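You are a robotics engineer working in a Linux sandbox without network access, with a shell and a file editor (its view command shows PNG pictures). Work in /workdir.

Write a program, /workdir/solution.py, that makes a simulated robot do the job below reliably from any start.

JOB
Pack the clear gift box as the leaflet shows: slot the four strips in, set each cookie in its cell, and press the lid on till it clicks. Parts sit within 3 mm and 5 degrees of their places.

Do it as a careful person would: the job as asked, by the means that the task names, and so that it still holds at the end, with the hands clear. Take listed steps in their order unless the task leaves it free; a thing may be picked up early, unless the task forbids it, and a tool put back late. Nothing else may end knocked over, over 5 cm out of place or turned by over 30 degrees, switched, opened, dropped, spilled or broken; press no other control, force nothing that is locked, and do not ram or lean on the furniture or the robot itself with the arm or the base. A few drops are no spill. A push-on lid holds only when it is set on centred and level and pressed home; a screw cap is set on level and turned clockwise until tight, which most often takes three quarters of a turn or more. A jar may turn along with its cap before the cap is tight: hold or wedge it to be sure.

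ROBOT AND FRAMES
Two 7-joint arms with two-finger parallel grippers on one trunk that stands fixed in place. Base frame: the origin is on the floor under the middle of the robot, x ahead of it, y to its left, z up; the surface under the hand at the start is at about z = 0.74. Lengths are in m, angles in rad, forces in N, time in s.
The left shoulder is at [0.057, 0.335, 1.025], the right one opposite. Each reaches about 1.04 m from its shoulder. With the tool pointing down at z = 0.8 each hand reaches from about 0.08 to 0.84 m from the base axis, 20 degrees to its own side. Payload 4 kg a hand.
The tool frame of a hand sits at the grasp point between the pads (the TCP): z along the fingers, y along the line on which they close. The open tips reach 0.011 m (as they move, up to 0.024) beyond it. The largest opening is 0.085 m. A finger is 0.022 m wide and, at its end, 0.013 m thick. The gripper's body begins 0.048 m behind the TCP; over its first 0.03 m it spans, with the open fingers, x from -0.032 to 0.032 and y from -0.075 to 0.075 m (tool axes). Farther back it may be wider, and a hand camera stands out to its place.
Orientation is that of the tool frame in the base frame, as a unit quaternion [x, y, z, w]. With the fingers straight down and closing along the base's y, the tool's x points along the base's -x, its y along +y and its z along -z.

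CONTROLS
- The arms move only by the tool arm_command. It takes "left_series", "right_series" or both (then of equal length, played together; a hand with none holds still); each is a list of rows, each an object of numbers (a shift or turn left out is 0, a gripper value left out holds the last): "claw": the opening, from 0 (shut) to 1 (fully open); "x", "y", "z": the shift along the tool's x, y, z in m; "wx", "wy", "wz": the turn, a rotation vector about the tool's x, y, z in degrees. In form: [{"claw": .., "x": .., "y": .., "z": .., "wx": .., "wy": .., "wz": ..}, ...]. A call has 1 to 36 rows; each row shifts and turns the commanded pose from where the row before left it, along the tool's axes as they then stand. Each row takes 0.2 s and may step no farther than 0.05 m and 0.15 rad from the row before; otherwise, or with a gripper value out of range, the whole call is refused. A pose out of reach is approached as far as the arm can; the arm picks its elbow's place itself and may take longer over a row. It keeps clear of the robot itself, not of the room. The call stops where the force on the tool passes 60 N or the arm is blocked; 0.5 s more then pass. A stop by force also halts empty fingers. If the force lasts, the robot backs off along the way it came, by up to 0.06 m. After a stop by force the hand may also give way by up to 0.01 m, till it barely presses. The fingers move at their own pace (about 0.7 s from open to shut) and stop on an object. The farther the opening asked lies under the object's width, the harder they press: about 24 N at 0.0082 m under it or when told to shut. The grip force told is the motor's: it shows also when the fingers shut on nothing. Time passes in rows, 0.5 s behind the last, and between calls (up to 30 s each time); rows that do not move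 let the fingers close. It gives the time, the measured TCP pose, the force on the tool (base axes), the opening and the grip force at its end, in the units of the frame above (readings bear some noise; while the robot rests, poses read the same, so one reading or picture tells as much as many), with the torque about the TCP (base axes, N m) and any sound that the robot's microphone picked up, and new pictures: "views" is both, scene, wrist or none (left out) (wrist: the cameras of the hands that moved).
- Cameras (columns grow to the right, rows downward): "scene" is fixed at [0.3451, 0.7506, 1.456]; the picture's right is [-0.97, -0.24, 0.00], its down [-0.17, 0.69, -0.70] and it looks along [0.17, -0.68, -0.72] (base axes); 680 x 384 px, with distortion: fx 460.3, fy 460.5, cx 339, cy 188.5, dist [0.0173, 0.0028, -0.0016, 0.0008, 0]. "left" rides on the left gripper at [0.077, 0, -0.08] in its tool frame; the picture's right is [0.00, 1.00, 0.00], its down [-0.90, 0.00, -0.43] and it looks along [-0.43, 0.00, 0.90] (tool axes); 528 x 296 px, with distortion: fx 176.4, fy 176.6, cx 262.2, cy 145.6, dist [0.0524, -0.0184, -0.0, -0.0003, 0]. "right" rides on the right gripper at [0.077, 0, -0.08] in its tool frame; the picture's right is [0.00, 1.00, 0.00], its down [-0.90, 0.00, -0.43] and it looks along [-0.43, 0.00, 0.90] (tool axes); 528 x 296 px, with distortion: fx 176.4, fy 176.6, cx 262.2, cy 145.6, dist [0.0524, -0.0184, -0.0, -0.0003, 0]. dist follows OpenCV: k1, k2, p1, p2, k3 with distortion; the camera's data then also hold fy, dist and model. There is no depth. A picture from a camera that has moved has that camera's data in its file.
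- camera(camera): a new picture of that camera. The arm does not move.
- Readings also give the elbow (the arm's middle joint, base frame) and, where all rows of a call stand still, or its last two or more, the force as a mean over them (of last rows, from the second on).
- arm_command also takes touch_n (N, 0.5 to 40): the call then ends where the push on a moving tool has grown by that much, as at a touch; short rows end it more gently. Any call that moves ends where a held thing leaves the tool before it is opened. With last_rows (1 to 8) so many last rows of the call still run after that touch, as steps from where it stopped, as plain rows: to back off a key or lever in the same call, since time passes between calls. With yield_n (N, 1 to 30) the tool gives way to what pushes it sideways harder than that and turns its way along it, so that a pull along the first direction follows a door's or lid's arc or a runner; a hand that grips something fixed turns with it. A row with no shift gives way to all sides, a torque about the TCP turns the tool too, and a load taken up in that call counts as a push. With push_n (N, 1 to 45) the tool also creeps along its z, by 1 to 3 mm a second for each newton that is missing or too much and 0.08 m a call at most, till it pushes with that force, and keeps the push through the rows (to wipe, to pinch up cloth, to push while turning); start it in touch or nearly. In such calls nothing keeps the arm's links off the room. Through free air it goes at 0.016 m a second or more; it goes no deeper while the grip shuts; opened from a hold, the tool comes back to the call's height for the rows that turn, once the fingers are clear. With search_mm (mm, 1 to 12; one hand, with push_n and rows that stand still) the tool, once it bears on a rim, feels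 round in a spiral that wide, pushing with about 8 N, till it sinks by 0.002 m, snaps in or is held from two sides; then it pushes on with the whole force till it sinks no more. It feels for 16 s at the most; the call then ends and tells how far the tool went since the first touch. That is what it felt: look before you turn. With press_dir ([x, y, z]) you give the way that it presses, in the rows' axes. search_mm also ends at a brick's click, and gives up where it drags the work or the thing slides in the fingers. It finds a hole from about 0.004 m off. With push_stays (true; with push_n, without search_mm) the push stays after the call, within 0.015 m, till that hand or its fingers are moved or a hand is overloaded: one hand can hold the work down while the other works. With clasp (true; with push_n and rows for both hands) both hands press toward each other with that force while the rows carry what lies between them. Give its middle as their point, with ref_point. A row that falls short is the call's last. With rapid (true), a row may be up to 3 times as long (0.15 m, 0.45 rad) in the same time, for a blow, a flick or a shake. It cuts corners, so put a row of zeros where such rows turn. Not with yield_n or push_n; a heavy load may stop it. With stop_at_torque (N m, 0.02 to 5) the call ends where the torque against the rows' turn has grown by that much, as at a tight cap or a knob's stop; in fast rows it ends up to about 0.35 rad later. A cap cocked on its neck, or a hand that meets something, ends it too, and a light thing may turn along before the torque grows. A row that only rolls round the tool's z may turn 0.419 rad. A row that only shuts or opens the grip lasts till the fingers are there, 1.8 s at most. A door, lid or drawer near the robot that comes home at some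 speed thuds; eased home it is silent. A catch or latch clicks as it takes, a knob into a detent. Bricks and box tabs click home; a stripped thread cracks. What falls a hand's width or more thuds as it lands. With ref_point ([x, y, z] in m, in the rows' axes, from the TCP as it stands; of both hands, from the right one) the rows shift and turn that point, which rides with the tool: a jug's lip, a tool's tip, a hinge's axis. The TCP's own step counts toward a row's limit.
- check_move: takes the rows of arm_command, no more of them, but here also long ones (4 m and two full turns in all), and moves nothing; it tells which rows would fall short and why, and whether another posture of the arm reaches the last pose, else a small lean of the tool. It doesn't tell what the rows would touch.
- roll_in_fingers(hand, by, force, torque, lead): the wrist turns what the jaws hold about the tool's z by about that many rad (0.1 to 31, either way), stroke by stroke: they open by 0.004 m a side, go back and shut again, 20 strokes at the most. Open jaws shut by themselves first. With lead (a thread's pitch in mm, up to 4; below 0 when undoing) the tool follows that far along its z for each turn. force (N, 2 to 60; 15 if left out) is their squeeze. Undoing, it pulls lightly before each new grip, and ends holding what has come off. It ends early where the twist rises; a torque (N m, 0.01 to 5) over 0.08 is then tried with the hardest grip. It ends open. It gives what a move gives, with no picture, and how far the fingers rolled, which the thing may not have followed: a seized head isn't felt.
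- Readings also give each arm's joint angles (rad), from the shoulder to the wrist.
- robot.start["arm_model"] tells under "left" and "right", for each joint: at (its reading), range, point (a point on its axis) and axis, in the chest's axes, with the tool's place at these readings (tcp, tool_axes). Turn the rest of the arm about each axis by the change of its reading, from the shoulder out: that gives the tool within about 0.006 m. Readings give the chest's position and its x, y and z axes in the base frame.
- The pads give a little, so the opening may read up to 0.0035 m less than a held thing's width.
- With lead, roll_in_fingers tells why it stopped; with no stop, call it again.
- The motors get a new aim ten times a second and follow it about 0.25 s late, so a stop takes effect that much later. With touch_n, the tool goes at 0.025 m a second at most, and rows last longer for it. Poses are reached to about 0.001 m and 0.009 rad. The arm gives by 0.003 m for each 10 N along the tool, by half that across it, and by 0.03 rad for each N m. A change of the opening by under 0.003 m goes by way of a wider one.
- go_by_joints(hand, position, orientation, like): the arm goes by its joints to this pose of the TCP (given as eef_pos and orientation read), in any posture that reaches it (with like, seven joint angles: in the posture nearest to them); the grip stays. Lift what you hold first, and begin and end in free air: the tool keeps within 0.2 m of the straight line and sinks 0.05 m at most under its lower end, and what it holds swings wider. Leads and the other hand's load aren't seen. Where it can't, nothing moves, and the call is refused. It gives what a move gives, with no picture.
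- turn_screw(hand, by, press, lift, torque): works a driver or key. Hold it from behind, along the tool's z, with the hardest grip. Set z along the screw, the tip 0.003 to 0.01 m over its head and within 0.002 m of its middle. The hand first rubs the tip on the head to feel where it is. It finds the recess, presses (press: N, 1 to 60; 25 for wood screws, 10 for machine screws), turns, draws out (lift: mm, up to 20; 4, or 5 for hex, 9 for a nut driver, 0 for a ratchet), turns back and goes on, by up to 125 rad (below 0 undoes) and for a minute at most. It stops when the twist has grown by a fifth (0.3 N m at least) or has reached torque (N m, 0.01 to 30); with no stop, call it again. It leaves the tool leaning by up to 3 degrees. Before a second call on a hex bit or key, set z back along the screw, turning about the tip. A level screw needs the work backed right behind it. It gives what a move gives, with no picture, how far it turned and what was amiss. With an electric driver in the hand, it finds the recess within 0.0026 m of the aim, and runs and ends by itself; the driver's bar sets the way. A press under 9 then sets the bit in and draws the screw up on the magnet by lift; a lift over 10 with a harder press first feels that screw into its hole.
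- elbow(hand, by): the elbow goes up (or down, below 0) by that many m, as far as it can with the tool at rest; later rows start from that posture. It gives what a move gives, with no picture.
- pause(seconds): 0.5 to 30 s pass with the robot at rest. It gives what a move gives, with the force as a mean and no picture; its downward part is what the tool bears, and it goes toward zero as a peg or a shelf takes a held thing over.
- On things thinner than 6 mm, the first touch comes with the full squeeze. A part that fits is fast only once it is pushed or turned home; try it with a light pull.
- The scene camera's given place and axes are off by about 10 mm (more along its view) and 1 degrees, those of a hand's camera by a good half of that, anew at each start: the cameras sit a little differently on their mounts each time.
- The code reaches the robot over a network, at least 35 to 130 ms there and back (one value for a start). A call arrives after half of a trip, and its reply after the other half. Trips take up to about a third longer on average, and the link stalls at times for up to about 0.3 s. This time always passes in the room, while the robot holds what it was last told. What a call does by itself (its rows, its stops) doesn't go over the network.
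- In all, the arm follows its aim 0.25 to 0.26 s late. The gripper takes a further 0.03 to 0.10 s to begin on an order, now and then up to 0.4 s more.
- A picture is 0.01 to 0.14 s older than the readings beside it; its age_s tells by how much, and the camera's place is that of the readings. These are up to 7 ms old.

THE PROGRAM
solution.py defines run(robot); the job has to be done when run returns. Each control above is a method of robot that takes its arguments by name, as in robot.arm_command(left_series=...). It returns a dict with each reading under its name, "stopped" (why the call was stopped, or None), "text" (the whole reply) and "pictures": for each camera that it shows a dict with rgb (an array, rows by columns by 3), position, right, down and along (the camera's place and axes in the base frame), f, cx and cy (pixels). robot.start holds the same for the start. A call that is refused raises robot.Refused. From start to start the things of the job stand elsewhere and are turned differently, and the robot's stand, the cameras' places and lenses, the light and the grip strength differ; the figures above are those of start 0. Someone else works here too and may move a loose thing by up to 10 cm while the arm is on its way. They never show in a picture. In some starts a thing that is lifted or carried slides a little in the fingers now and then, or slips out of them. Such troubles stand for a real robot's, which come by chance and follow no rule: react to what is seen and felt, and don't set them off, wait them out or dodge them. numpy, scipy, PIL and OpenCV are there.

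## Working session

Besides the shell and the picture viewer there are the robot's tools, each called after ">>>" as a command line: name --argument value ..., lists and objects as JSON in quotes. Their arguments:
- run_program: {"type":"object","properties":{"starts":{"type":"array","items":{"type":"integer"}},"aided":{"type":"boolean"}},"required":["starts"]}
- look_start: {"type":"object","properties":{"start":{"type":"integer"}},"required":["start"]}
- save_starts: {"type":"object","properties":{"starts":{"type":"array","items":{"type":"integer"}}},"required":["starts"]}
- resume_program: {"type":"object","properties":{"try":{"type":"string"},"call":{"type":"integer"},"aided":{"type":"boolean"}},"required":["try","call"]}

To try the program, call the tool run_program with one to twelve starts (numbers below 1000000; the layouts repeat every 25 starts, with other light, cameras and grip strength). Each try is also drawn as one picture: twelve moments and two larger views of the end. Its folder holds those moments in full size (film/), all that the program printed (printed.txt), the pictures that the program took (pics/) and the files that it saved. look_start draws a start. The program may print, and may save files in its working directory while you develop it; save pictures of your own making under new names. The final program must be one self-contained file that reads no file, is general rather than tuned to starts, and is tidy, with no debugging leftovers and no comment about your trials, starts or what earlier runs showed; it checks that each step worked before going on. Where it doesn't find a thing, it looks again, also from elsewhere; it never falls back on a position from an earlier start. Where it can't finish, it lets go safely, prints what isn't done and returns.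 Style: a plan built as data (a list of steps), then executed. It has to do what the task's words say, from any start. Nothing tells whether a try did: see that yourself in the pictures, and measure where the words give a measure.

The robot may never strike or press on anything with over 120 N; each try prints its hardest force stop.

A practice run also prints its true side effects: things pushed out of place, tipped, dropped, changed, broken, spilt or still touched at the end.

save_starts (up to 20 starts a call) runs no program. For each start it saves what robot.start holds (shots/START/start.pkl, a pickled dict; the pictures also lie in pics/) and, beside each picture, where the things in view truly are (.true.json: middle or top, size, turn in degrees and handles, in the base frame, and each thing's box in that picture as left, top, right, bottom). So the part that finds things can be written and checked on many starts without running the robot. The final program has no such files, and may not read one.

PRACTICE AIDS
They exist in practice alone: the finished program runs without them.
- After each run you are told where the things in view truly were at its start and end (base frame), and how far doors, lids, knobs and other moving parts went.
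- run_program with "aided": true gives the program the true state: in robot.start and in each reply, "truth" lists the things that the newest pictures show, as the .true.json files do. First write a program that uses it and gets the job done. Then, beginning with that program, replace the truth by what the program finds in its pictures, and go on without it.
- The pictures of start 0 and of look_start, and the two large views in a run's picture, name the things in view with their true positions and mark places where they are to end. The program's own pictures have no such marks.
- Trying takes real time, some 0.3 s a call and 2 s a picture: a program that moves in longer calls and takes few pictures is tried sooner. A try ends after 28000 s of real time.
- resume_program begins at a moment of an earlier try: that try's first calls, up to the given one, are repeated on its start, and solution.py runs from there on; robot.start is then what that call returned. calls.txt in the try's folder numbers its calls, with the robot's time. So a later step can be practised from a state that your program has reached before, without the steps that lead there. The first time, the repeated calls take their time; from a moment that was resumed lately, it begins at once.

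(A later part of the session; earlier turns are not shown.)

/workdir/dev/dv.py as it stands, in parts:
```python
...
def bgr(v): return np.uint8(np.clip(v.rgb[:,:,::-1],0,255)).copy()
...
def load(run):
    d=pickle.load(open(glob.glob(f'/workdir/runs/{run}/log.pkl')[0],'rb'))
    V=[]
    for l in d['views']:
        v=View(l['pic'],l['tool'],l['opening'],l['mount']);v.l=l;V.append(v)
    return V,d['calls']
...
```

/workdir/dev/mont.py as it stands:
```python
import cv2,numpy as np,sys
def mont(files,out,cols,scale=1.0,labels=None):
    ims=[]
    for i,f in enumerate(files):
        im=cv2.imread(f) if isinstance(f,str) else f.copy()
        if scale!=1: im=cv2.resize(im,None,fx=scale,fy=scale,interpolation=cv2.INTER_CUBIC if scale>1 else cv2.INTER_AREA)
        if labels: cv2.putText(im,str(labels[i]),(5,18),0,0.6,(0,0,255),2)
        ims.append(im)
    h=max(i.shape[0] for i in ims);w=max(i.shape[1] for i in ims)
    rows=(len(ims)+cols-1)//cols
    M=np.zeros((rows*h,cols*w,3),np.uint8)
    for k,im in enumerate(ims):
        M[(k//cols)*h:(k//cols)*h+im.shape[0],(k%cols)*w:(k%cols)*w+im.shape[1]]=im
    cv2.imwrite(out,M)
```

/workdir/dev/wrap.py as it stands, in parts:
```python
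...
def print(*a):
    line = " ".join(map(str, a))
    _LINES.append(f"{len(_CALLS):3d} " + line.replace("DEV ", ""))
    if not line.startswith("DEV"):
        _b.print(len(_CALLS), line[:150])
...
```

```bash
cd /workdir/dev; cat src/f_packer.py src/g_plan.py
```

```text
# ---------------------------------------------------------------- the work

LOOKOUTS = [np.array(spot) for spot in product((0.38, 0.64), (-0.22, -0.02, 0.18, 0.38))]
MIDDLE = np.mean(LOOKOUTS, axis=0)


def f(p): return np.r_[(p[:3]*1000).round(1),(p[3:]/DEG).round(1)]  # DEV


class Packer:
    """The steps of the job, and what has been seen of the table so far."""

    def __init__(self, robot):
        self.left, self.right = Hand(robot, "left"), Hand(robot, "right")
        self.hand = self.left
        self.box = self.rack = self.lid = MIDDLE
        self.sightings = {kind: [] for kind in COOKIES}
        self.source = None
        self.held = None

    def use(self, hand):
        """Make a hand the working one, with the other out of its way."""
        if hand is not self.hand:
            self.hand.park()
            self.hand = hand
        return hand

    def search(self, name, last, spot):
        """Look where a thing was last seen, then from the lookouts round about, until it is spotted."""
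        for place in [last] + sorted(LOOKOUTS, key=lambda lookout: apart(lookout, last)):
            found = spot(self.hand.look_down(place, 0.3), place)
            if found is not None:
                return found
        raise Setback(f"no {name} was found")

    def take(self, name, grasp, width):
        """Come down on a thing and close the fingers on it."""
        hand = self.hand
        if hand.lower(grasp, grasp[2], touch=3, step=4 * MM) > 5 * MM:
            raise Setback(f"the fingers met something beside the {name}")
        hand.grip(0)
        print("DEV take", name, f(hand.pose - grasp), hand.opening, hand.force)
        if not hand.holds(width):
            raise Setback(f"the {name} was not between the fingers")
        self.source = hand.aim.copy()

    def release(self, opening):
        self.source = None
        self.hand.grip(opening)
        self.hand.rise()

    def back_off(self):
        """After a setback: open the fingers unless they carry something, and get clear."""
        hand = self.hand
        if self.source is None or hand.opening < STRIP_WIDTH / 2:
            self.release(min(hand.opening + 10 * MM, WIDEST))
        hand.rise()

    def withdraw(self):
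        """Put back whatever is still held, and take the hands away."""
        if self.source is not None:
            self.hand.travel(at_height(self.source, TRAVEL))
            self.hand.lower(self.source, self.source[2], touch=3, step=4 * MM)
            self.release(self.hand.opening + 10 * MM)
        self.hand.park()

    # ------------------------------------------------------------ the box

    def take_postures(self):
        for hand in (self.right, self.left):
            hand.take_posture()
            hand.grip(WIDEST)
            hand.park()

    def find_box(self):
        box = self.search("box", self.box, spot_box)
        box[3] = nearest_angle(box[3], self.box[3] if len(self.box) > 3 else 0.0, QUARTER)
        self.box = box

    def calibrate(self, name):
        self.use(getattr(self, name))
        self.find_box()
        if not calibrate(self.hand, self.box):
            raise Setback("the views of the box disagree")

    def see_box(self, yaw=None):
        """Measure the box's pose afresh; gives the view."""
        hand = self.hand
        for _ in range(3):
            if yaw is None:
                view = hand.look_down(self.box, 0.22)
            else:
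                hand.travel(hand.viewpoint(carry(pose_of(*self.box[:3], yaw), [-0.045, 0, 0]), 0.21, yaw))
                view = hand.look()
            box = fit_box(view, self.box)
            if box is not None:
                self.box = box
                return view
            self.find_box()
        raise Setback("the box could not be measured")

    # ------------------------------------------------------------ strips

    def loose_strips(self, view, around):
        strips = [strip for strip in red_bars(view, around) if not in_box(self.box, strip[:3])]
        return sorted(strips, key=lambda strip: apart(strip, self.hand.shoulder))

    def find_strip(self, up):
        hand = self.hand
        self.rack = self.search("strip", self.rack, lambda *seen: next(iter(self.loose_strips(*seen)), None))
        for back in (0.07, 0.10, 0.05):
            bearing = hand.bearing(self.rack)
            yaw = max(nearest_angle(self.rack[3] + QUARTER, bearing, np.pi), bearing + 10 * DEG)
            hand.travel(hand.viewpoint(carry(pose_of(*self.rack[:3], yaw), [-back, 0, 0]), 0.2, yaw, 12 * DEG), opening=WIDEST)
            view = hand.look()
            for strip in self.loose_strips(view, self.rack):
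                if notches_up(view, strip) == up:
                    return strip
        raise Setback("no strip has its notches the right way")

    def pick_strip(self, up):
        hand = self.hand
        strip = self.find_strip(up)
        strip[3] = hand.yaws(strip, strip[3], np.pi)[0]
        hand.travel(hand.leaning(compose(strip, pose_of(z=32 * MM))), opening=STRIP_OPENING)
        strip, agreement = fit([hand.look()], STRIP, strip, [0.005, 0.005, 0, 0.05, 0, 0], (10, 5, 2.5))
        print("DEV strip", f(strip), round(agreement, 2))
        if agreement < 0.5:
            raise Setback("the strip is no longer where it was seen")
        self.take("strip", hand.leaning(compose(strip, inverse(STRIP_HELD))), STRIP_WIDTH)
        hand.rise()

    def strip_in_hand(self, view):
        strip, agreement = fit([view], STRIP, compose(view.tool, STRIP_HELD), [0.005, 0.002, 0, 0.02, 0, 0], (10, 5, 2.5))
        held = compose(inverse(view.tool), strip)
        print("DEV held", f(held), round(agreement, 2))
        if not self.hand.holds(STRIP_WIDTH):
            raise Setback("the strip has slipped out")
        return held

    def slot_strip(self, up, turn, side):
        """Slot a strip with its notches up or down into the grooves on one side of the box's middle."""
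        hand = self.use(self.left)
        if self.source is None:
            self.pick_strip(up)
        yaw = hand.yaws(self.box, self.box[3] + turn, np.pi)[0]
        for shift in np.array([0, 0, 0.8, -0.8, 1.6, -1.6]) * MM:
            held = self.strip_in_hand(self.see_box(yaw))
            seat = compose(compose(self.box, pose_of(yaw=turn)), pose_of(shift, side * GROOVE, STRIP_HEIGHT))
            seat[3] = nearest_angle(seat[3], yaw, np.pi)
            home = compose(seat, inverse(held))
            entry = home[2] + RIM - FLOOR
            hand.go(at_height(home, entry + 3 * MM), step=0.02)
            view = hand.look()
            self.strip_in_hand(view); fit_box(view, self.box)  # DEV
            gap = hand.lower(home, entry - 5 * MM, touch=2, step=MM)
            print("DEV entry", f(hand.pose - home), hand.stopped is not None)
            if not hand.stopped:
                gap = hand.lower(home, home[2] - 3 * MM, touch=4) - 3 * MM
                print("DEV home", f(hand.pose - home), hand.force)
                if gap < 2 * MM:
                    self.release(14 * MM)
                    return
            hand.rise()
        raise Setback("the strip does not go into its grooves")

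    # ------------------------------------------------------------ cookies

    def survey_cookies(self, kind):
        """Look over the table from the right hand's side on, until cookies of a kind are sighted."""
        for spots in ([spot for spot in LOOKOUTS if spot[1] < 0.1], [spot for spot in LOOKOUTS if spot[1] > 0.1]):
            hand = self.use(self.right if spots[0][1] < 0.1 else self.left)
            for spot in spots:
                view = hand.look_down(spot, 0.3, opening=WIDEST)
                for name, known in self.sightings.items():
                    for cookie in spot_cookies(view, name):
                        if not in_box(self.box, cookie[:3]) and all(apart(cookie, other) > 0.025 for other in known):
                            known.append(cookie)
            print("DEV sightings", {k: [f(c)[:2].round().tolist() for c in v] for k, v in self.sightings.items()})
            if self.sightings[kind]:
                return

    def find_cookie(self, kind, seat):
        """Bring the better hand over a cookie of a kind; gives the cookie's pose and the view of it."""
        known = self.sightings[kind]
        if not known:
            self.survey_cookies(kind)
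        while known:
            cookie = known.pop(int(np.argmin([apart(cookie, seat) for cookie in known])))
            hand = self.use(max((self.left, self.right), key=lambda h: (least_pitch(h, cookie, seat), h is self.hand)))
            for _ in range(3):
                view = hand.look_down(cookie, 0.2, opening=COOKIE_OPENING)
                near = [other for other in spot_cookies(view, kind, 0.15) if not in_box(self.box, other[:3])]
                if not near:
                    break
                cookie, agreement = fit_cookie(view, kind, min(near, key=lambda other: apart(other, view.eye)))
                print("DEV cookie", kind, hand.name, f(cookie)[:2], round(agreement, 2))
                if apart(cookie, view.eye) < 0.015 and agreement > 0.7:
                    known[:] = [other for other in known if apart(other, cookie) > 0.025]
                    return cookie, view
        raise Setback(f"no {kind} cookie was found")

    def pick_cookie(self, kind, seat):
        cookie, view = self.find_cookie(kind, seat)
        hand = self.hand
        least = least_pitch(hand, cookie, seat)
        choices = [(clutter(view, cookie, yaw) - 0.02 * pitch + 0.001 * abs(yaw - hand.pose[3]), yaw, pitch)
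                   for pitch in PINCH_PITCHES[PINCH_PITCHES <= least][:3] if np.isfinite(least)
                   for yaw in pinch_yaws(hand, cookie, pitch)]
        if not choices:
            raise Setback(f"the {kind} cookie is out of reach")
        _, yaw, pitch = min(choices)
        waist = at_height(cookie, TABLE + COOKIE_WAIST)[:3]
        grasp = pinch_pose(waist, yaw, pitch)
        self.sightings[kind].append(cookie)
        hand.travel(at_height(grasp, grasp[2] + 35 * MM))
        again, agreement = fit_cookie(hand.look(), kind, cookie)
        print("DEV hover", round(pitch / DEG), round(min(choices)[0], 3), f(again - cookie)[:2], round(agreement, 2))
        if agreement < 0.4 or apart(again, cookie) > 5 * MM:
            raise Setback(f"the {kind} cookie is no longer where it was seen")
        self.take(f"{kind} cookie", grasp, COOKIE_WIDTH)
        self.sightings[kind].pop()
        self.held = local(hand.pose, waist) * [1, 0, 1]
        hand.look()  # DEV
        hand.rise()

    def set_cookie(self, kind, cell):
        """Set a cookie of a kind into a cell of the box."""
        def seat():
            return compose(self.box, pose_of(*np.array(cell) * CELL))

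        if self.source is None:
            self.pick_cookie(kind, seat())
        hand, pitch = self.hand, self.source[4]
        poses = [release_pose(self.box, seat(), yaw, pitch, self.held) for yaw in pinch_yaws(hand, seat(), pitch)]
        if not poses:
            raise Setback("the cell is out of reach")
        pose = min(poses, key=lambda pose: pose[2] + 0.001 * abs(pose[3] - hand.pose[3]))
        hand.travel(at_height(pose, pose[2] + 22 * MM), step=0.025)
        view = hand.look()
        fit_box(view, self.box)  # DEV
        if not hand.holds(COOKIE_WIDTH):
            raise Setback("the cookie has slipped out")
        gap = hand.lower(pose, pose[2], touch=3, step=4 * MM)
        print("DEV drop", cell, round((pose[2] - FLOOR) * 1000), f(hand.pose - pose), hand.stopped is not None)
        if gap > 4 * MM:
            raise Setback("the cookie met something over its cell")
        self.release(42 * MM)
        view = self.see_box()
        cookie, agreement = fit_cookie(view, kind, seat())
        print("DEV landed", f(compose(inverse(seat()), cookie))[:2], round(agreement, 2))

    # ------------------------------------------------------------ the lid

    def pick_lid(self):
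        hand = self.hand
        lid = self.lid = self.search("lid", self.lid, lambda view, around: spot_lid(view, around, self.box))
        lid[3] = hand.yaws(lid, lid[3], QUARTER)[0]
        hand.travel(hand.viewpoint(carry(lid, [-0.04, 0, 0]), 0.2, lid[3]), opening=45 * MM)
        lid = fit([hand.look()], LID, lid, [0.005, 0.005, 0, 0.05, 0, 0])[0]
        hand.travel(compose(lid, pose_of(z=0.06)))
        lid, agreement = fit([hand.look()], LID, lid, [0.005, 0.005, 0, 0.05, 0, 0])
        print("DEV lid", f(lid), round(agreement, 2))
        if agreement < 0.5:
            raise Setback("the lid is no longer where it was seen")
        self.take("lid", compose(lid, inverse(LID_HELD)), KNOB_WIDTH)
        self.lid_in_hand(hand.look())  # DEV
        hand.rise()

    def lid_in_hand(self, view):
        lid, agreement = fit([view], LID, compose(view.tool, LID_HELD), [0.005, 0.002, 0.003, 0.03, 0.03, 0])
        held = compose(inverse(view.tool), lid)
        print("DEV held", f(held), round(agreement, 2))
        if not self.hand.holds(KNOB_WIDTH):
            raise Setback("the lid has slipped out")
        return held

    def press_lid(self):
        """Set the lid on the box and press until it clicks."""
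        hand = self.use(self.left)
        if self.source is None:
            self.see_box()
            self.pick_lid()
        yaw = hand.yaws(self.box, self.box[3], QUARTER)[0]
        hand.travel(pose_of(*self.box[:2], TRAVEL, yaw), step=0.025)
        view = hand.look()
        held = self.lid_in_hand(view)
        fit_box(view, self.box)  # DEV
        home = compose(pose_of(*self.box[:2], LID_HOME, yaw), inverse(held))
        hand.go(at_height(home, home[2] + 13 * MM), step=0.01)
        self.lid_in_hand(hand.look())  # DEV
        gap = hand.lower(home, home[2] - 3 * MM, touch=3, step=MM) - 3 * MM
        print("DEV lid touch", f(hand.pose - home), hand.reply.get("heard"))
        if gap > 4.5 * MM:
            raise Setback("the lid rests on the rim")
        for force in (14, 22, 32):
            hand.lower(home, hand.aim[2] - 20 * MM, touch=force, step=MM)
            print("DEV lid press", force, f(hand.pose - home), hand.force, hand.reply.get("heard"))
            if hand.reply.get("heard"):
                self.release(45 * MM)
                hand.look()  # DEV
                return
        raise Setback("the lid does not click")


# ---------------------------------------------------------------- the plan

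@dataclass
class Step:
    title: str
    action: Callable
    arguments: tuple = ()


EDGE_CELLS = [(1, 0), (0, 1), (-1, 0), (0, -1)]
CORNER_CELLS = [(1, 1), (-1, 1), (1, -1), (-1, -1)]
ATTEMPTS = 5

PLAN = [
    Step("bring the arms into posture", Packer.take_postures),
    *(Step(f"measure the {name} camera on the box", Packer.calibrate, (name,)) for name in ("right", "left")),
    *(Step(f"slot in the {name} strip, notches up", Packer.slot_strip, (True, QUARTER, side))
      for name, side in (("near", 1), ("far", -1))),
    *(Step(f"slot in the {name} strip, notches down", Packer.slot_strip, (False, 0.0, side))
      for name, side in (("left", 1), ("right", -1))),
    Step("set the white cookie in the middle", Packer.set_cookie, ("white", (0, 0))),
    *(Step(f"set a yellow cookie in cell {cell}", Packer.set_cookie, ("yellow", cell)) for cell in EDGE_CELLS),
    *(Step(f"set a brown cookie in cell {cell}", Packer.set_cookie, ("brown", cell)) for cell in CORNER_CELLS),
    Step("press the lid on", Packer.press_lid),
]


def carry_out(packer, step, failures):
    """Do one step, beginning it afresh after each setback; False if it cannot be done."""
    for attempt in range(ATTEMPTS):
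        try:
            if attempt:
                packer.back_off()
            step.action(packer, *step.arguments)
            return True
        except failures as failure:
            print(f"{step.title}: {failure}")
    return False


def run(robot):
    packer, failures, steps = Packer(robot), (Setback, robot.Refused), list(PLAN)
    while steps and carry_out(packer, steps[0], failures):
        print("DEV done", steps[0].title)
        steps.pop(0)
    carry_out(packer, Step("take the hands away", Packer.withdraw), failures)
    print("Not done: " + "; ".join(step.title for step in steps) if steps else "The box is packed and shut.")
```

```bash
cd /workdir/dev; cat wrap.py dv.py exp6.py; ls /workdir /workdir/*/ | head -80
```

```text
# ---- development wrapper: logs every call and view
import pickle as _pickle, traceback as _traceback, builtins as _b
np.set_printoptions(precision=4, suppress=True, linewidth=200)
_run = run
_VIEWS, _CALLS, _LINES = [], [], []
def print(*a):
    line = " ".join(map(str, a))
    _LINES.append(f"{len(_CALLS):3d} " + line.replace("DEV ", ""))
    if not line.startswith("DEV"):
        _b.print(len(_CALLS), line[:150])
_look = Hand.look
def _logged_look(self):
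    view = _look(self)
    rep = _CALLS[-1][2]
    _VIEWS.append(dict(n=len(_CALLS), hand=self.name, tool=view.tool.copy(), opening=view.opening, mount=view.mount.copy(),
                       pic=rep["pictures"][self.name], truth=rep.get("truth"),
                       where=[f.name for f in _traceback.extract_stack()[-6:-1]]))
    return view
Hand.look = _logged_look
class _Robot:
    def __init__(self, robot):
        self._robot, self.start, self.Refused = robot, robot.start, robot.Refused
    def __getattr__(self, name):
        def call(**kw):
            rep = getattr(self._robot, name)(**kw)
            _CALLS.append((name, kw, rep))
            if rep.get("heard"): print("DEV HEARD", rep["heard"])
            return rep
        return call
def run(robot):
    try:
        _run(_Robot(robot))
    finally:
        open("dev.txt", "w").write("\n".join(_LINES) + "\n")
        _pickle.dump(dict(views=_VIEWS, calls=[(n, k, {a: b for a, b in r.items() if a != "pictures"}) for n, k, r in _CALLS]), open("log.pkl", "wb"))
import sys,glob,pickle,time
src=''.join(open(f).read() for f in sorted(glob.glob('/workdir/dev/src/*.py')))
exec(compile(src,'src','exec'))
from mont import mont
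np.set_printoptions(precision=4,suppress=True,linewidth=200)
def oldview(l,mount=np.zeros(6)):
    pic=l['pic'];given=np.array([pic['right'],pic['down'],pic['along']]).T
    tool=pose_from(l['p'],given@CAMERA_AXES.T)
    tool[:3]=pic['position']-axes_of(tool)@CAMERA_PLACE
    return View(pic,tool,l['w'],mount)
def oldmount(y):
    return np.r_[CAMERA_AXES@y[:3],CAMERA_AXES@y[3:6]]
def bgr(v): return np.uint8(np.clip(v.rgb[:,:,::-1],0,255)).copy()
def draw(v,shape,pose,k=2,reach=2.5,im=None):
    if im is None: im=cv2.resize(bgr(v),None,fx=k,fy=k,interpolation=cv2.INTER_CUBIC)
    _,px,n=outline(v,shape,pose)
    for p in px: cv2.circle(im,tuple(int(round(a)) for a in (p+.5)*k-.5),0 if k<4 else 1,(255,0,255),-1)
    if reach:
        for p in find_edges(v,shape,pose,reach)[1]: cv2.circle(im,tuple(int(round(a)) for a in (p+.5)*k-.5),0 if k<4 else 1,(255,255,0),-1)
    return im
def load(run):
    d=pickle.load(open(glob.glob(f'/workdir/runs/{run}/log.pkl')[0],'rb'))
    V=[]
    for l in d['views']:
        v=View(l['pic'],l['tool'],l['opening'],l['mount']);v.l=l;V.append(v)
    return V,d['calls']
def f(p): return np.r_[(p[:3]*1000).round(1),(p[3:]/DEG).round(2)]
def calls(C,a,b,hand='left'):
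    prev=None
    for i,(n,k,r) in enumerate(C):
        if hand+'_eef_pos' not in r: 
            if a<=i+1<=b: print(i+1,n)
            continue
        R=Rotation.from_quat(r[hand+'_orientation']).as_matrix();p=np.array(r[hand+'_eef_pos'])
        if a<=i+1<=b and prev is not None:
            q,Q=prev[0].copy(),prev[1].copy()
            for row in k.get(hand+'_series',[]):
                q=q+Q@[row.get(c,0) for c in 'xyz'];Q=Q@Rotation.from_rotvec(np.radians([row.get(c,0) for c in('wx','wy','wz')])).as_matrix()
            print(i+1,n,len(k.get(hand+'_series',[])),'t',r['time'],'p',(p*1000).round(1),'asked',((q-prev[0])*1000).round(1),'err',((p-q)*1000).round(1),np.degrees(Rotation.from_matrix(R@Q.T).as_rotvec()).round(2),'F',r[hand+'_wrist_force'],r[hand+'_wrist_torque'],r[hand+'_grip_width'],(r['stopped'] or '')[:40])
        prev=p,R
def moves(C,skip=0.0015):
    """print whenever a truth entry appears at a place not seen before"""
    seen={}
    for i,(n,k,r) in enumerate(C):
        for t in r.get('truth') or []:
            c=np.array(t['centre']);L=seen.setdefault(t['name'],[])
            if not any(np.linalg.norm(c-o)<skip for o in L):
                if i>8 and any(w in t['name'] for w in('cookie','strip','box','lid')): print(i+1,t['name'][:12],t['centre'],t['yaw'],t['tilt'],end=' | ')
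                L.append(c)
    print()
def run(robot):
    P = Packer(robot)
    hand = P.hand = P.right
    hand.mount = np.array([1.2, -1.9, 10.8, -4.9, -8.1, -3.5]) * 1e-3
    hand.level = 0.0008
    hand.read(robot.start, -2.2); hand.aim = hand.pose.copy()
    P.box = pose_of(0.454, 0.1183, FLOOR, 0.05)
    def measure(kind, cell):
        hand.grip(0.06)
        v = hand.look_down(P.box, 0.24)
        P.box = fit_box(v, P.box)
        seat = compose(P.box, pose_of(*np.array(cell) * CELL))
        c, a = fit_cookie(v, kind, seat)
        return seat, c, a
    for kind, cell, opening, mode, goal in [("brown", (-1, 1), 12, 0.8, (0, 0)), ("white", (0, 0), 12, 0.8, (4, 0)), ("white", (0, 0), 0, 0.8, (0, 0)),
                                      ("yellow", (-1, 0), 12, "push", (0, -4)), ("yellow", (-1, 0), 0, "push", (0, 0)),
                                      ("brown", (-1, -1), 0, "push", (3, 3)), ("brown", (-1, -1), 12, "push", (0, 0)),
                                      ("white", (0, 0), 16, "push", (0, 4)), ("white", (0, 0), 14, 0.3, (0, 0))]:
        seat, c, a = measure(kind, cell)
        before, box0 = f(compose(inverse(seat), c))[:2], P.box.copy()
        target = compose(seat, pose_of(*np.array(goal) * MM))
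        d = (target - c)[:2]
        yaws = [y for y in hand.yaws(c, np.arctan2(d[1], d[0]) + QUARTER, np.pi)]
        top = pose_of(*c[:2], FLOOR + COOKIE_HEIGHT + fingertip(opening * MM), yaws[0])
        hand.travel(at_height(top, top[2] + 8 * MM), opening=opening * MM)
        gap = hand.lower(top, top[2] - 6 * MM, touch=2, step=MM) - 6 * MM
        e = f(hand.pose - top)[:3]
        end = hand.aim + pose_of(*d)
        if mode == "push":
            hand.move(end, step=MM, push_n=2)
        else:
            dz = pose_of(z=-mode * MM)
            hand.move(hand.aim + dz, end + dz, step=MM)
        F, e2 = hand.force, f(hand.pose - top)[:3]
        hand.go(at_height(hand.aim, hand.aim[2] + 6 * MM), step=2 * MM)
        hand.rise()
        seat, c, a = measure(kind, cell)
        print(kind, opening, mode, goal, before, "->", f(compose(inverse(seat), c))[:2], round(a, 2), "box", f(P.box - box0)[:2], e, e2, F)
    hand.park()
/workdir:
dev
pics
runs
shots
solution.py
start0

/workdir/dev/:
ba1.py
ba2.py
ba3.py
ba4.py
base.py
ck.py
dv.py
exp1.py
exp2.py
exp3.py
exp4.py
exp5.py
exp6.py
explore1.py
explore2.py
explore3.py
explore4.py
explore5.py
explore6.py
geo1.py
kin.py
m1.png
m2.png
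m3.png
m4.png
mont.py
reach.py
src
summ.py
sv1.py
t1.py
t2.py
t3.py
trk.py
truth.py
vis.py
wrap.py
x006.npy
y006_0.npy
y006_1.npy

/workdir/pics/:

/workdir/runs/:
002_start1
004_start0
005_start0
006_start0
007_start0
008_start0
009_start14
009_start23
009_start24
009_start3
009_start5
009_start6
010_start25
010_start26
010_start27
010_start29
010_start32
010_start33
010_start34
010_start35
010_start36
010_start37
011_start0
011_start1
012_start3
013_start0
014_start0
```

```bash
cd /workdir; ls runs | tail -12; ls runs/018_start0 | head -20; cat runs/018_start0/dev.txt | cut -c1-140 | head -130; cat dev/mont.py
```

```text
017_start1
017_start11
017_start12
017_start2
017_start4
017_start7
017_start8
017_start9
018_start0
018_start2
019_start0
020_start0
calls.txt
dev.txt
film
film.png
log.pkl
pics
printed.txt
solution.py
  6 done bring the arms into posture
  8 box [-0.8 -1.9  0.   6.7] 0.51
 10 box [  5.2 -11.5   0.  -10.3] 0.52
 12 box [-3.6 -4.4  0.   6.2] 0.74
 26 calib right [452.6 118.4 744.8  57.7  -0.    0. ] [ 1.2 -1.9 10.8 -4.9 -8.1 -3.5] 0.99
 26 done measure the right camera on the box
 29 box [-2.2 -1.2  0.  70.2] 1.0
 43 calib left [452.4 118.6 743.7  57.5  -0.    0. ] [ -3.   -1.7  -3.1  -1.    4.3 -13. ] 1.0
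 43 done measure the left camera on the box
 57 strip [663.3 235.1 772.  107.8  -0.    0. ] 0.98
 59 take strip [ 0.4 -0.1 -0.2 -0.1  0.1 -0.1] 0.0028 [0.  0.8 0.5]
 62 box [  2.9  -4.7   0.  -13.4] 0.99
 62 held [ 0.   0.4 -9.   0.  -0.   0. ] 0.76
 64 held [-0.2  0.3 -9.  -0.1 -0.  -0. ] 0.98
 64 box [ 0.   0.9  0.  -1. ] 1.0
 65 entry [-1.1 -0.7 30.4  0.2 -0.1 -0.1] True
 68 box [-0.1 -0.1  0.   1.1] 0.99
 68 held [-0.   0.4 -9.   0.   0.   0. ] 0.79
 70 held [-0.   0.4 -9.  -0.  -0.   0. ] 0.81
 70 box [ 0.2  0.6  0.  -1.3] 0.98
 71 entry [ 0.2 -0.5 27.3  0.   0.1 -0.1] False
 72 home [ 0.1  0.1 -0.1  0.   0.1 -0.1] [-0.1  0.7  2.1]
 74 done slot in the near strip, notches up
 84 slot in the far strip, notches up: no strip has its notches the right way
 95 strip [631.6 225.  772.  107.6  -0.    0. ] 0.98
 97 take strip [-0.4  0.4 -0.4  0.1  0.1 -0.2] 0.0029 [0.  0.1 0.3]
100 box [ 0.  -0.2  0.  -1.2] 0.99
100 held [-0.6  0.5 -9.  -0.1 -0.   0. ] 0.84
102 held [-0.7  0.4 -9.  -0.1  0.   0. ] 0.82
102 box [-0.4  1.5  0.  -0.4] 1.0
103 entry [-0.3 -0.3 29.8 -0.1 -0.  -0.2] True
106 box [ 0.2 -0.1  0.  -0.6] 0.98
106 held [-0.6  0.5 -9.  -0.1 -0.   0. ] 0.85
108 held [-0.7  0.4 -9.  -0.1 -0.  -0. ] 0.83
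108 box [-1.2  2.8  0.  -0.1] 1.0
109 entry [ 0.5 -0.8 30.1  0.1 -0.1 -0.1] True
112 box [-0.  -0.4  0.   0.1] 0.99
112 held [-0.6  0.5 -9.  -0.  -0.   0. ] 0.87
114 held [-0.7  0.4 -9.  -0.1  0.   0. ] 0.82
114 box [-0.4  2.2  0.  -0.8] 1.0
115 entry [-0.4  0.1 26.7  0.1 -0.  -0.2] False
116 home [ 0.6  0.1 -0.9  0.1  0.1 -0.1] [-0.2  0.1  0.8]
118 done slot in the far strip, notches up
126 strip [693.7 244.7 772.  107.5  -0.    0. ] 0.98
128 take strip [-0.4 -0.4  1.2 -0.1  0.1  0.1] 0.003 [0.6 0.3 0. ]
131 box [0.9 0.1 0.  0.2] 0.99
131 held [ 0.7  0.6 -9.   0.1 -0.   0. ] 0.85
133 held [ 0.5  0.4 -9.  -0.  -0.  -0. ] 0.8
133 box [-0.3 -0.3  0.   2.3] 0.88
134 entry [-0.6 -0.2 27.3 -0.3  0.   0.1] False
135 home [-0.5  0.3  1.1 -0.3  0.   0.2] [0.5 0.  0.5]
137 done slot in the left strip, notches down
145 strip [724.3 254.5 772.  107.3  -0.    0. ] 0.98
147 take strip [-1.2 -0.4 -0.2 -0.1 -0.2  0. ] 0.0027 [-0.3  0.6  0.7]
150 box [-0.3  0.9  0.  -6.2] 0.96
150 held [ 0.3  0.8 -9.   0.1 -0.   0. ] 0.82
152 held [ 0.2  0.8 -9.   0.3 -0.  -0. ] 0.86
152 box [-0.5  0.1  0.   0.4] 0.8
153 entry [-0.4 -0.9 27.2 -0.1 -0.  -0.1] False
154 home [ 0.5 -0.3 -0.1 -0.1 -0.  -0.1] [ 1.2 -0.2  1.4]
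156 done slot in the right strip, notches down
165 sightings {'white': [[370.0, -148.0]], 'yellow': [[554.0, -184.0], [569.0, -8.0], [622.0, 91.0], [685.0, 73.0]], 'brown': [[434.0, -188.
167 cookie white right [ 370.6 -147.8] 0.95
169 hover 0 0.004 [0.2 0.3] 0.82
171 take white cookie [ 0.5  0.4  0.7  0.1 -0.1 -0.1] 0.0351 [ 0.3 -0.4  0.1]
175 box [-0.   0.7  0.  -4.5] 0.9
176 drop (0, 0) 49 [ 0.7  0.5  0.1  0.1 -0.1 -0.1] False
180 box [ 0.   0.4  0.  -2.4] 0.99
180 landed [ 0.4 -0.8] 0.72
180 done set the white cookie in the middle
182 cookie yellow right [622.2  91.6] 1.0
184 hover 0 0.003 [1.  0.4] 0.87
186 take yellow cookie [ 0.4  1.3  0.3  0.2 -0.2  0.2] 0.0343 [-0.5  0.2  0.2]
190 box [-0.2  0.3  0.   0. ] 0.92
191 drop (1, 0) 49 [ 0.5  1.1  1.   0.1 -0.1 -0.1] False
195 box [-0.1  0.2  0.  -0.2] 0.97
195 landed [1.1 0.4] 1.0
195 done set a yellow cookie in cell (1, 0)
197 cookie yellow right [567.7  -7.9] 1.0
199 hover 0 0.009 [-1.1 -0.3] 0.78
201 take yellow cookie [-0.2  0.7  0.2  0.3 -0.2 -0.1] 0.0349 [0.2 0.8 0.1]
205 box [ 0.5  0.1  0.  10.1] 0.86
206 drop (0, 1) 49 [ 0.5 -0.4  0.5 -0.2 -0.3 -0. ] False
210 box [-0.  -0.3  0.   0.6] 0.95
210 landed [0.2 0.8] 0.91
210 done set a yellow cookie in cell (0, 1)
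213 cookie yellow left [685.9  73.7] 1.0
215 hover 0 0.002 [-0.9  0. ] 0.8
217 take yellow cookie [ 0.7  0.1  0.4 -0.1  0.2 -0. ] 0.0353 [ 0.3 -1.   0.1]
221 box [ 0.1  0.2  0.  -2.2] 0.7
222 drop (-1, 0) 49 [ 1.1 -0.6  0.6 -0.1  0.2 -0. ] False
226 box [ 0.  -0.1  0.   0.7] 0.9
226 landed [0.3 0. ] 0.89
226 done set a yellow cookie in cell (-1, 0)
229 cookie yellow right [ 556.  -184.1] 1.0
231 hover 0 0.002 [-1.4  2.5] 0.65
233 take yellow cookie [-0.5  0.3 -0.4 -0.   0.   0.2] 0.0346 [ 0.4  0.3 -0.4]
237 box [ 0.3 -0.3  0.  -0.2] 0.8
238 drop (0, -1) 49 [ 0.7 -0.   0.7  0.1 -0.   0. ] False
242 box [ 0.2 -0.   0.  -1.2] 0.89
242 landed [ 1.2 -0. ] 0.89
242 done set a yellow cookie in cell (0, -1)
244 cookie brown right [446.9 -38.5] 1.0
246 hover 0 0.001 [ 0.5 -0.3] 0.82
248 take brown cookie [-0.2 -0.1 -0.2  0.2 -0.1  0.1] 0.0356 [-0.6 -0.5 -0.2]
252 box [-0.6 -0.4  0.  -3.8] 0.66
253 drop (1, 1) 57 [-0.2  0.1  0.3  0.2 -0.   0.1] False
257 box [-0.2  0.2  0.   0.4] 0.92
257 landed [ 0.  -0.3] 1.0
257 done set a brown cookie in cell (1, 1)
259 cookie brown right [692.1 -20.4] 1.0
260 short [  8.4 -29.6  29.4]
262 hover 0 0.028 [ 0.5 -0.1] 0.75
264 take brown cookie [ 0.8  0.2  0.7 -0.2 -0.1 -0.1] 0.035 [-0.7  0.1  0.7]
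268 box [13.2  0.   0.   1.8] 0.58
269 drop (-1, 1) 57 [ 1.1  1.2  0.7 -0.2 -0.1 -0.1] False
273 box [-0.2 -0.2  0.   2.9] 0.75
273 landed [1.3 2.5] 1.0
273 done set a brown cookie in cell (-1, 1)
275 cookie brown right [ 434.8 -188.3] 1.0
277 hover 0 0.001 [-2.   0.4] 0.91
279 take brown cookie [-0.7  1.   0.2 -0.1  0.2 -0.1] 0.0342 [ 0.2 -0.2  0.4]
283 box [ 1.3  0.7  0.  -4.2] 0.39
284 drop (1, -1) 57 [ 0.6  0.6  0.6 -0.1 -0.1  0.1] False
288 box [0.3 0.  0.  0.7] 0.73
288 landed [ 0.2 -0.5] 0.0
288 done set a brown cookie in cell (1, -1)
290 cookie brown right [ 779.5 -119.2] 1.0
292 hover -8 0.004 [1.2 0.4] 0.89
294 take brown cookie [ 0.1 -0.  -0.4 -0.  -0.1 -0.2] 0.0342 [-0.1 -0.2 -0.1]
import cv2,numpy as np,sys
def mont(files,out,cols,scale=1.0,labels=None):
    ims=[]
    for i,f in enumerate(files):
        im=cv2.imread(f) if isinstance(f,str) else f.copy()
        if scale!=1: im=cv2.resize(im,None,fx=scale,fy=scale,interpolation=cv2.INTER_CUBIC if scale>1 else cv2.INTER_AREA)
        if labels: cv2.putText(im,str(labels[i]),(5,18),0,0.6,(0,0,255),2)
        ims.append(im)
    h=max(i.shape[0] for i in ims);w=max(i.shape[1] for i in ims)
    rows=(len(ims)+cols-1)//cols
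    M=np.zeros((rows*h,cols*w,3),np.uint8)
    for k,im in enumerate(ims):
        M[(k//cols)*h:(k//cols)*h+im.shape[0],(k%cols)*w:(k%cols)*w+im.shape[1]]=im
    cv2.imwrite(out,M)
```

View /workdir/start0/pics/000_scene.png

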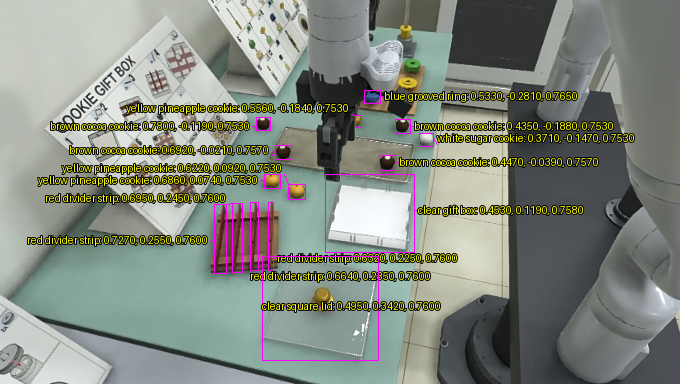

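```bash
cd /workdir/dev; cat > s1.py <<'EOF'
from dv import *
for run in ['018_start2','018_start0']:
    V,C=load(run)
    print(run,[(i,v.l['n'],v.l['where'][-2:]) for i,v in enumerate(V) if 'find_strip' in v.l['where']])
V,C=load('018_start2')
S=[v for v in V if 'find_strip' in v.l['where']]
mont([bgr(v) for v in S[:12]],'m1.png',3,labels=[v.l['n'] for v in S[:12]])
EOF
python3 s1.py; ls /workdir/runs; cat /workdir/runs/018_start2/dev.txt | tail -20
```

```text
018_start2 [(17, 43, ['search', 'look_down']), (18, 45, ['pick_strip', 'find_strip']), (22, 60, ['search', 'look_down']), (23, 62, ['pick_strip', 'find_strip']), (24, 64, ['pick_strip', 'find_strip']), (28, 79, ['search', 'look_down']), (29, 81, ['search', 'look_down']), (30, 83, ['search', 'look_down']), (31, 85, ['search', 'look_down']), (32, 87, ['search', 'look_down']), (33, 89, ['search', 'look_down']), (34, 91, ['search', 'look_down']), (35, 93, ['search', 'look_down']), (36, 95, ['search', 'look_down']), (37, 98, ['search', 'look_down']), (38, 100, ['search', 'look_down']), (39, 102, ['search', 'look_down']), (40, 104, ['search', 'look_down']), (41, 106, ['search', 'look_down']), (42, 108, ['search', 'look_down']), (43, 110, ['search', 'look_down']), (44, 112, ['search', 'look_down']), (45, 114, ['search', 'look_down']), (46, 117, ['search', 'look_down']), (47, 119, ['search', 'look_down']), (48, 121, ['search', 'look_down']), (49, 123, ['search', 'look_down']), (50, 125, ['search', 'look_down']), (51, 127, ['search', 'look_down']), (52, 129, ['search', 'look_down']), (53, 131, ['search', 'look_down']), (54, 133, ['search', 'look_down']), (55, 136, ['search', 'look_down']), (56, 138, ['search', 'look_down']), (57, 140, ['search', 'look_down']), (58, 142, ['search', 'look_down']), (59, 144, ['search', 'look_down']),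 (60, 146, ['search', 'look_down']), (61, 148, ['search', 'look_down']), (62, 150, ['search', 'look_down']), (63, 152, ['search', 'look_down']), (64, 155, ['search', 'look_down']), (65, 157, ['search', 'look_down']), (66, 159, ['search', 'look_down']), (67, 161, ['search', 'look_down']), (68, 163, ['search', 'look_down']), (69, 165, ['search', 'look_down']), (70, 167, ['search', 'look_down']), (71, 169, ['search', 'look_down']), (72, 171, ['search', 'look_down'])]
018_start0 [(18, 45, ['search', 'look_down']), (19, 47, ['search', 'look_down']), (20, 49, ['search', 'look_down']), (21, 51, ['search', 'look_down']), (22, 53, ['search', 'look_down']), (23, 55, ['pick_strip', 'find_strip']), (29, 76, ['search', 'look_down']), (30, 78, ['search', 'look_down']), (31, 80, ['pick_strip', 'find_strip']), (32, 82, ['pick_strip', 'find_strip']), (33, 84, ['pick_strip', 'find_strip']), (34, 87, ['search', 'look_down']), (35, 89, ['search', 'look_down']), (36, 91, ['pick_strip', 'find_strip']), (37, 93, ['pick_strip', 'find_strip']), (45, 120, ['search', 'look_down']), (46, 122, ['search', 'look_down']), (47, 124, ['pick_strip', 'find_strip']), (51, 139, ['search', 'look_down']), (52, 141, ['search', 'look_down']), (53, 143, ['pick_strip', 'find_strip'])]
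002_start1
004_start0
005_start0
006_start0
007_start0
008_start0
009_start14
009_start23
009_start24
009_start3
009_start5
009_start6
010_start25
010_start26
010_start27
010_start29
010_start32
010_start33
010_start34
010_start35
010_start36
010_start37
011_start0
011_start1
012_start3
013_start0
014_start0
014_start1
015_start3
016_start0
017_start1
017_start11
017_start12
017_start2
017_start4
017_start7
017_start8
017_start9
018_start0
018_start2
019_start0
020_start0
 54 held [ 1.   0.5 -9.  -0.2 -0.  -0. ] 0.94
 54 box [ 0.3  0.3  0.  -0.6] 1.0
 55 entry [ 0.4 -0.4 27.6  0.1 -0.1  0.1] False
 56 home [0.5 0.6 0.6 0.1 0.  0. ] [0.9 0.8 1.2]
 58 done slot in the near strip, notches up
 66 strip [588.5 158.5 772.   82.   -0.    0. ] 0.98
 68 take strip [ 0.7 -0.4 -0.2 -0.1 -0.1  0.2] 0.0029 [-0.3 -0.4 -0.1]
 71 box [ 0.5 -0.4  0.   1. ] 0.99
 71 held [ 0.7  0.4 -9.  -0.3 -0.  -0. ] 0.85
 73 held [ 0.6  0.5 -9.  -0.2 -0.  -0. ] 0.95
 73 box [-0.1  1.7  0.   0.2] 1.0
 74 entry [ 0.4  0.1 27.2 -0.3 -0.1  0.1] False
 75 home [ 0.7  0.3 -0.4 -0.3 -0.1  0.1] [-0.2 -0.8  0.3]
 77 done slot in the far strip, notches up
 95 slot in the left strip, notches down: no strip was found
114 slot in the left strip, notches down: no strip was found
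133 slot in the left strip, notches down: no strip was found
152 slot in the left strip, notches down: no strip was found
171 slot in the left strip, notches down: no strip was found
172 Not done: slot in the left strip, notches down; slot in the right strip, notches down; set the white cookie in the middle; set a yellow cookie in cell (1, 0); set a yellow cookie in cell (0, 1); set a yellow cookie in cell (-1, 0); set a yellow cookie in cell (0, -1); set a brown cookie in cell (1, 1); set a brown cookie in cell (-1, 1); set a brown cookie in cell (1, -1); set a brown cookie in cell (-1, -1); press the lid on
```

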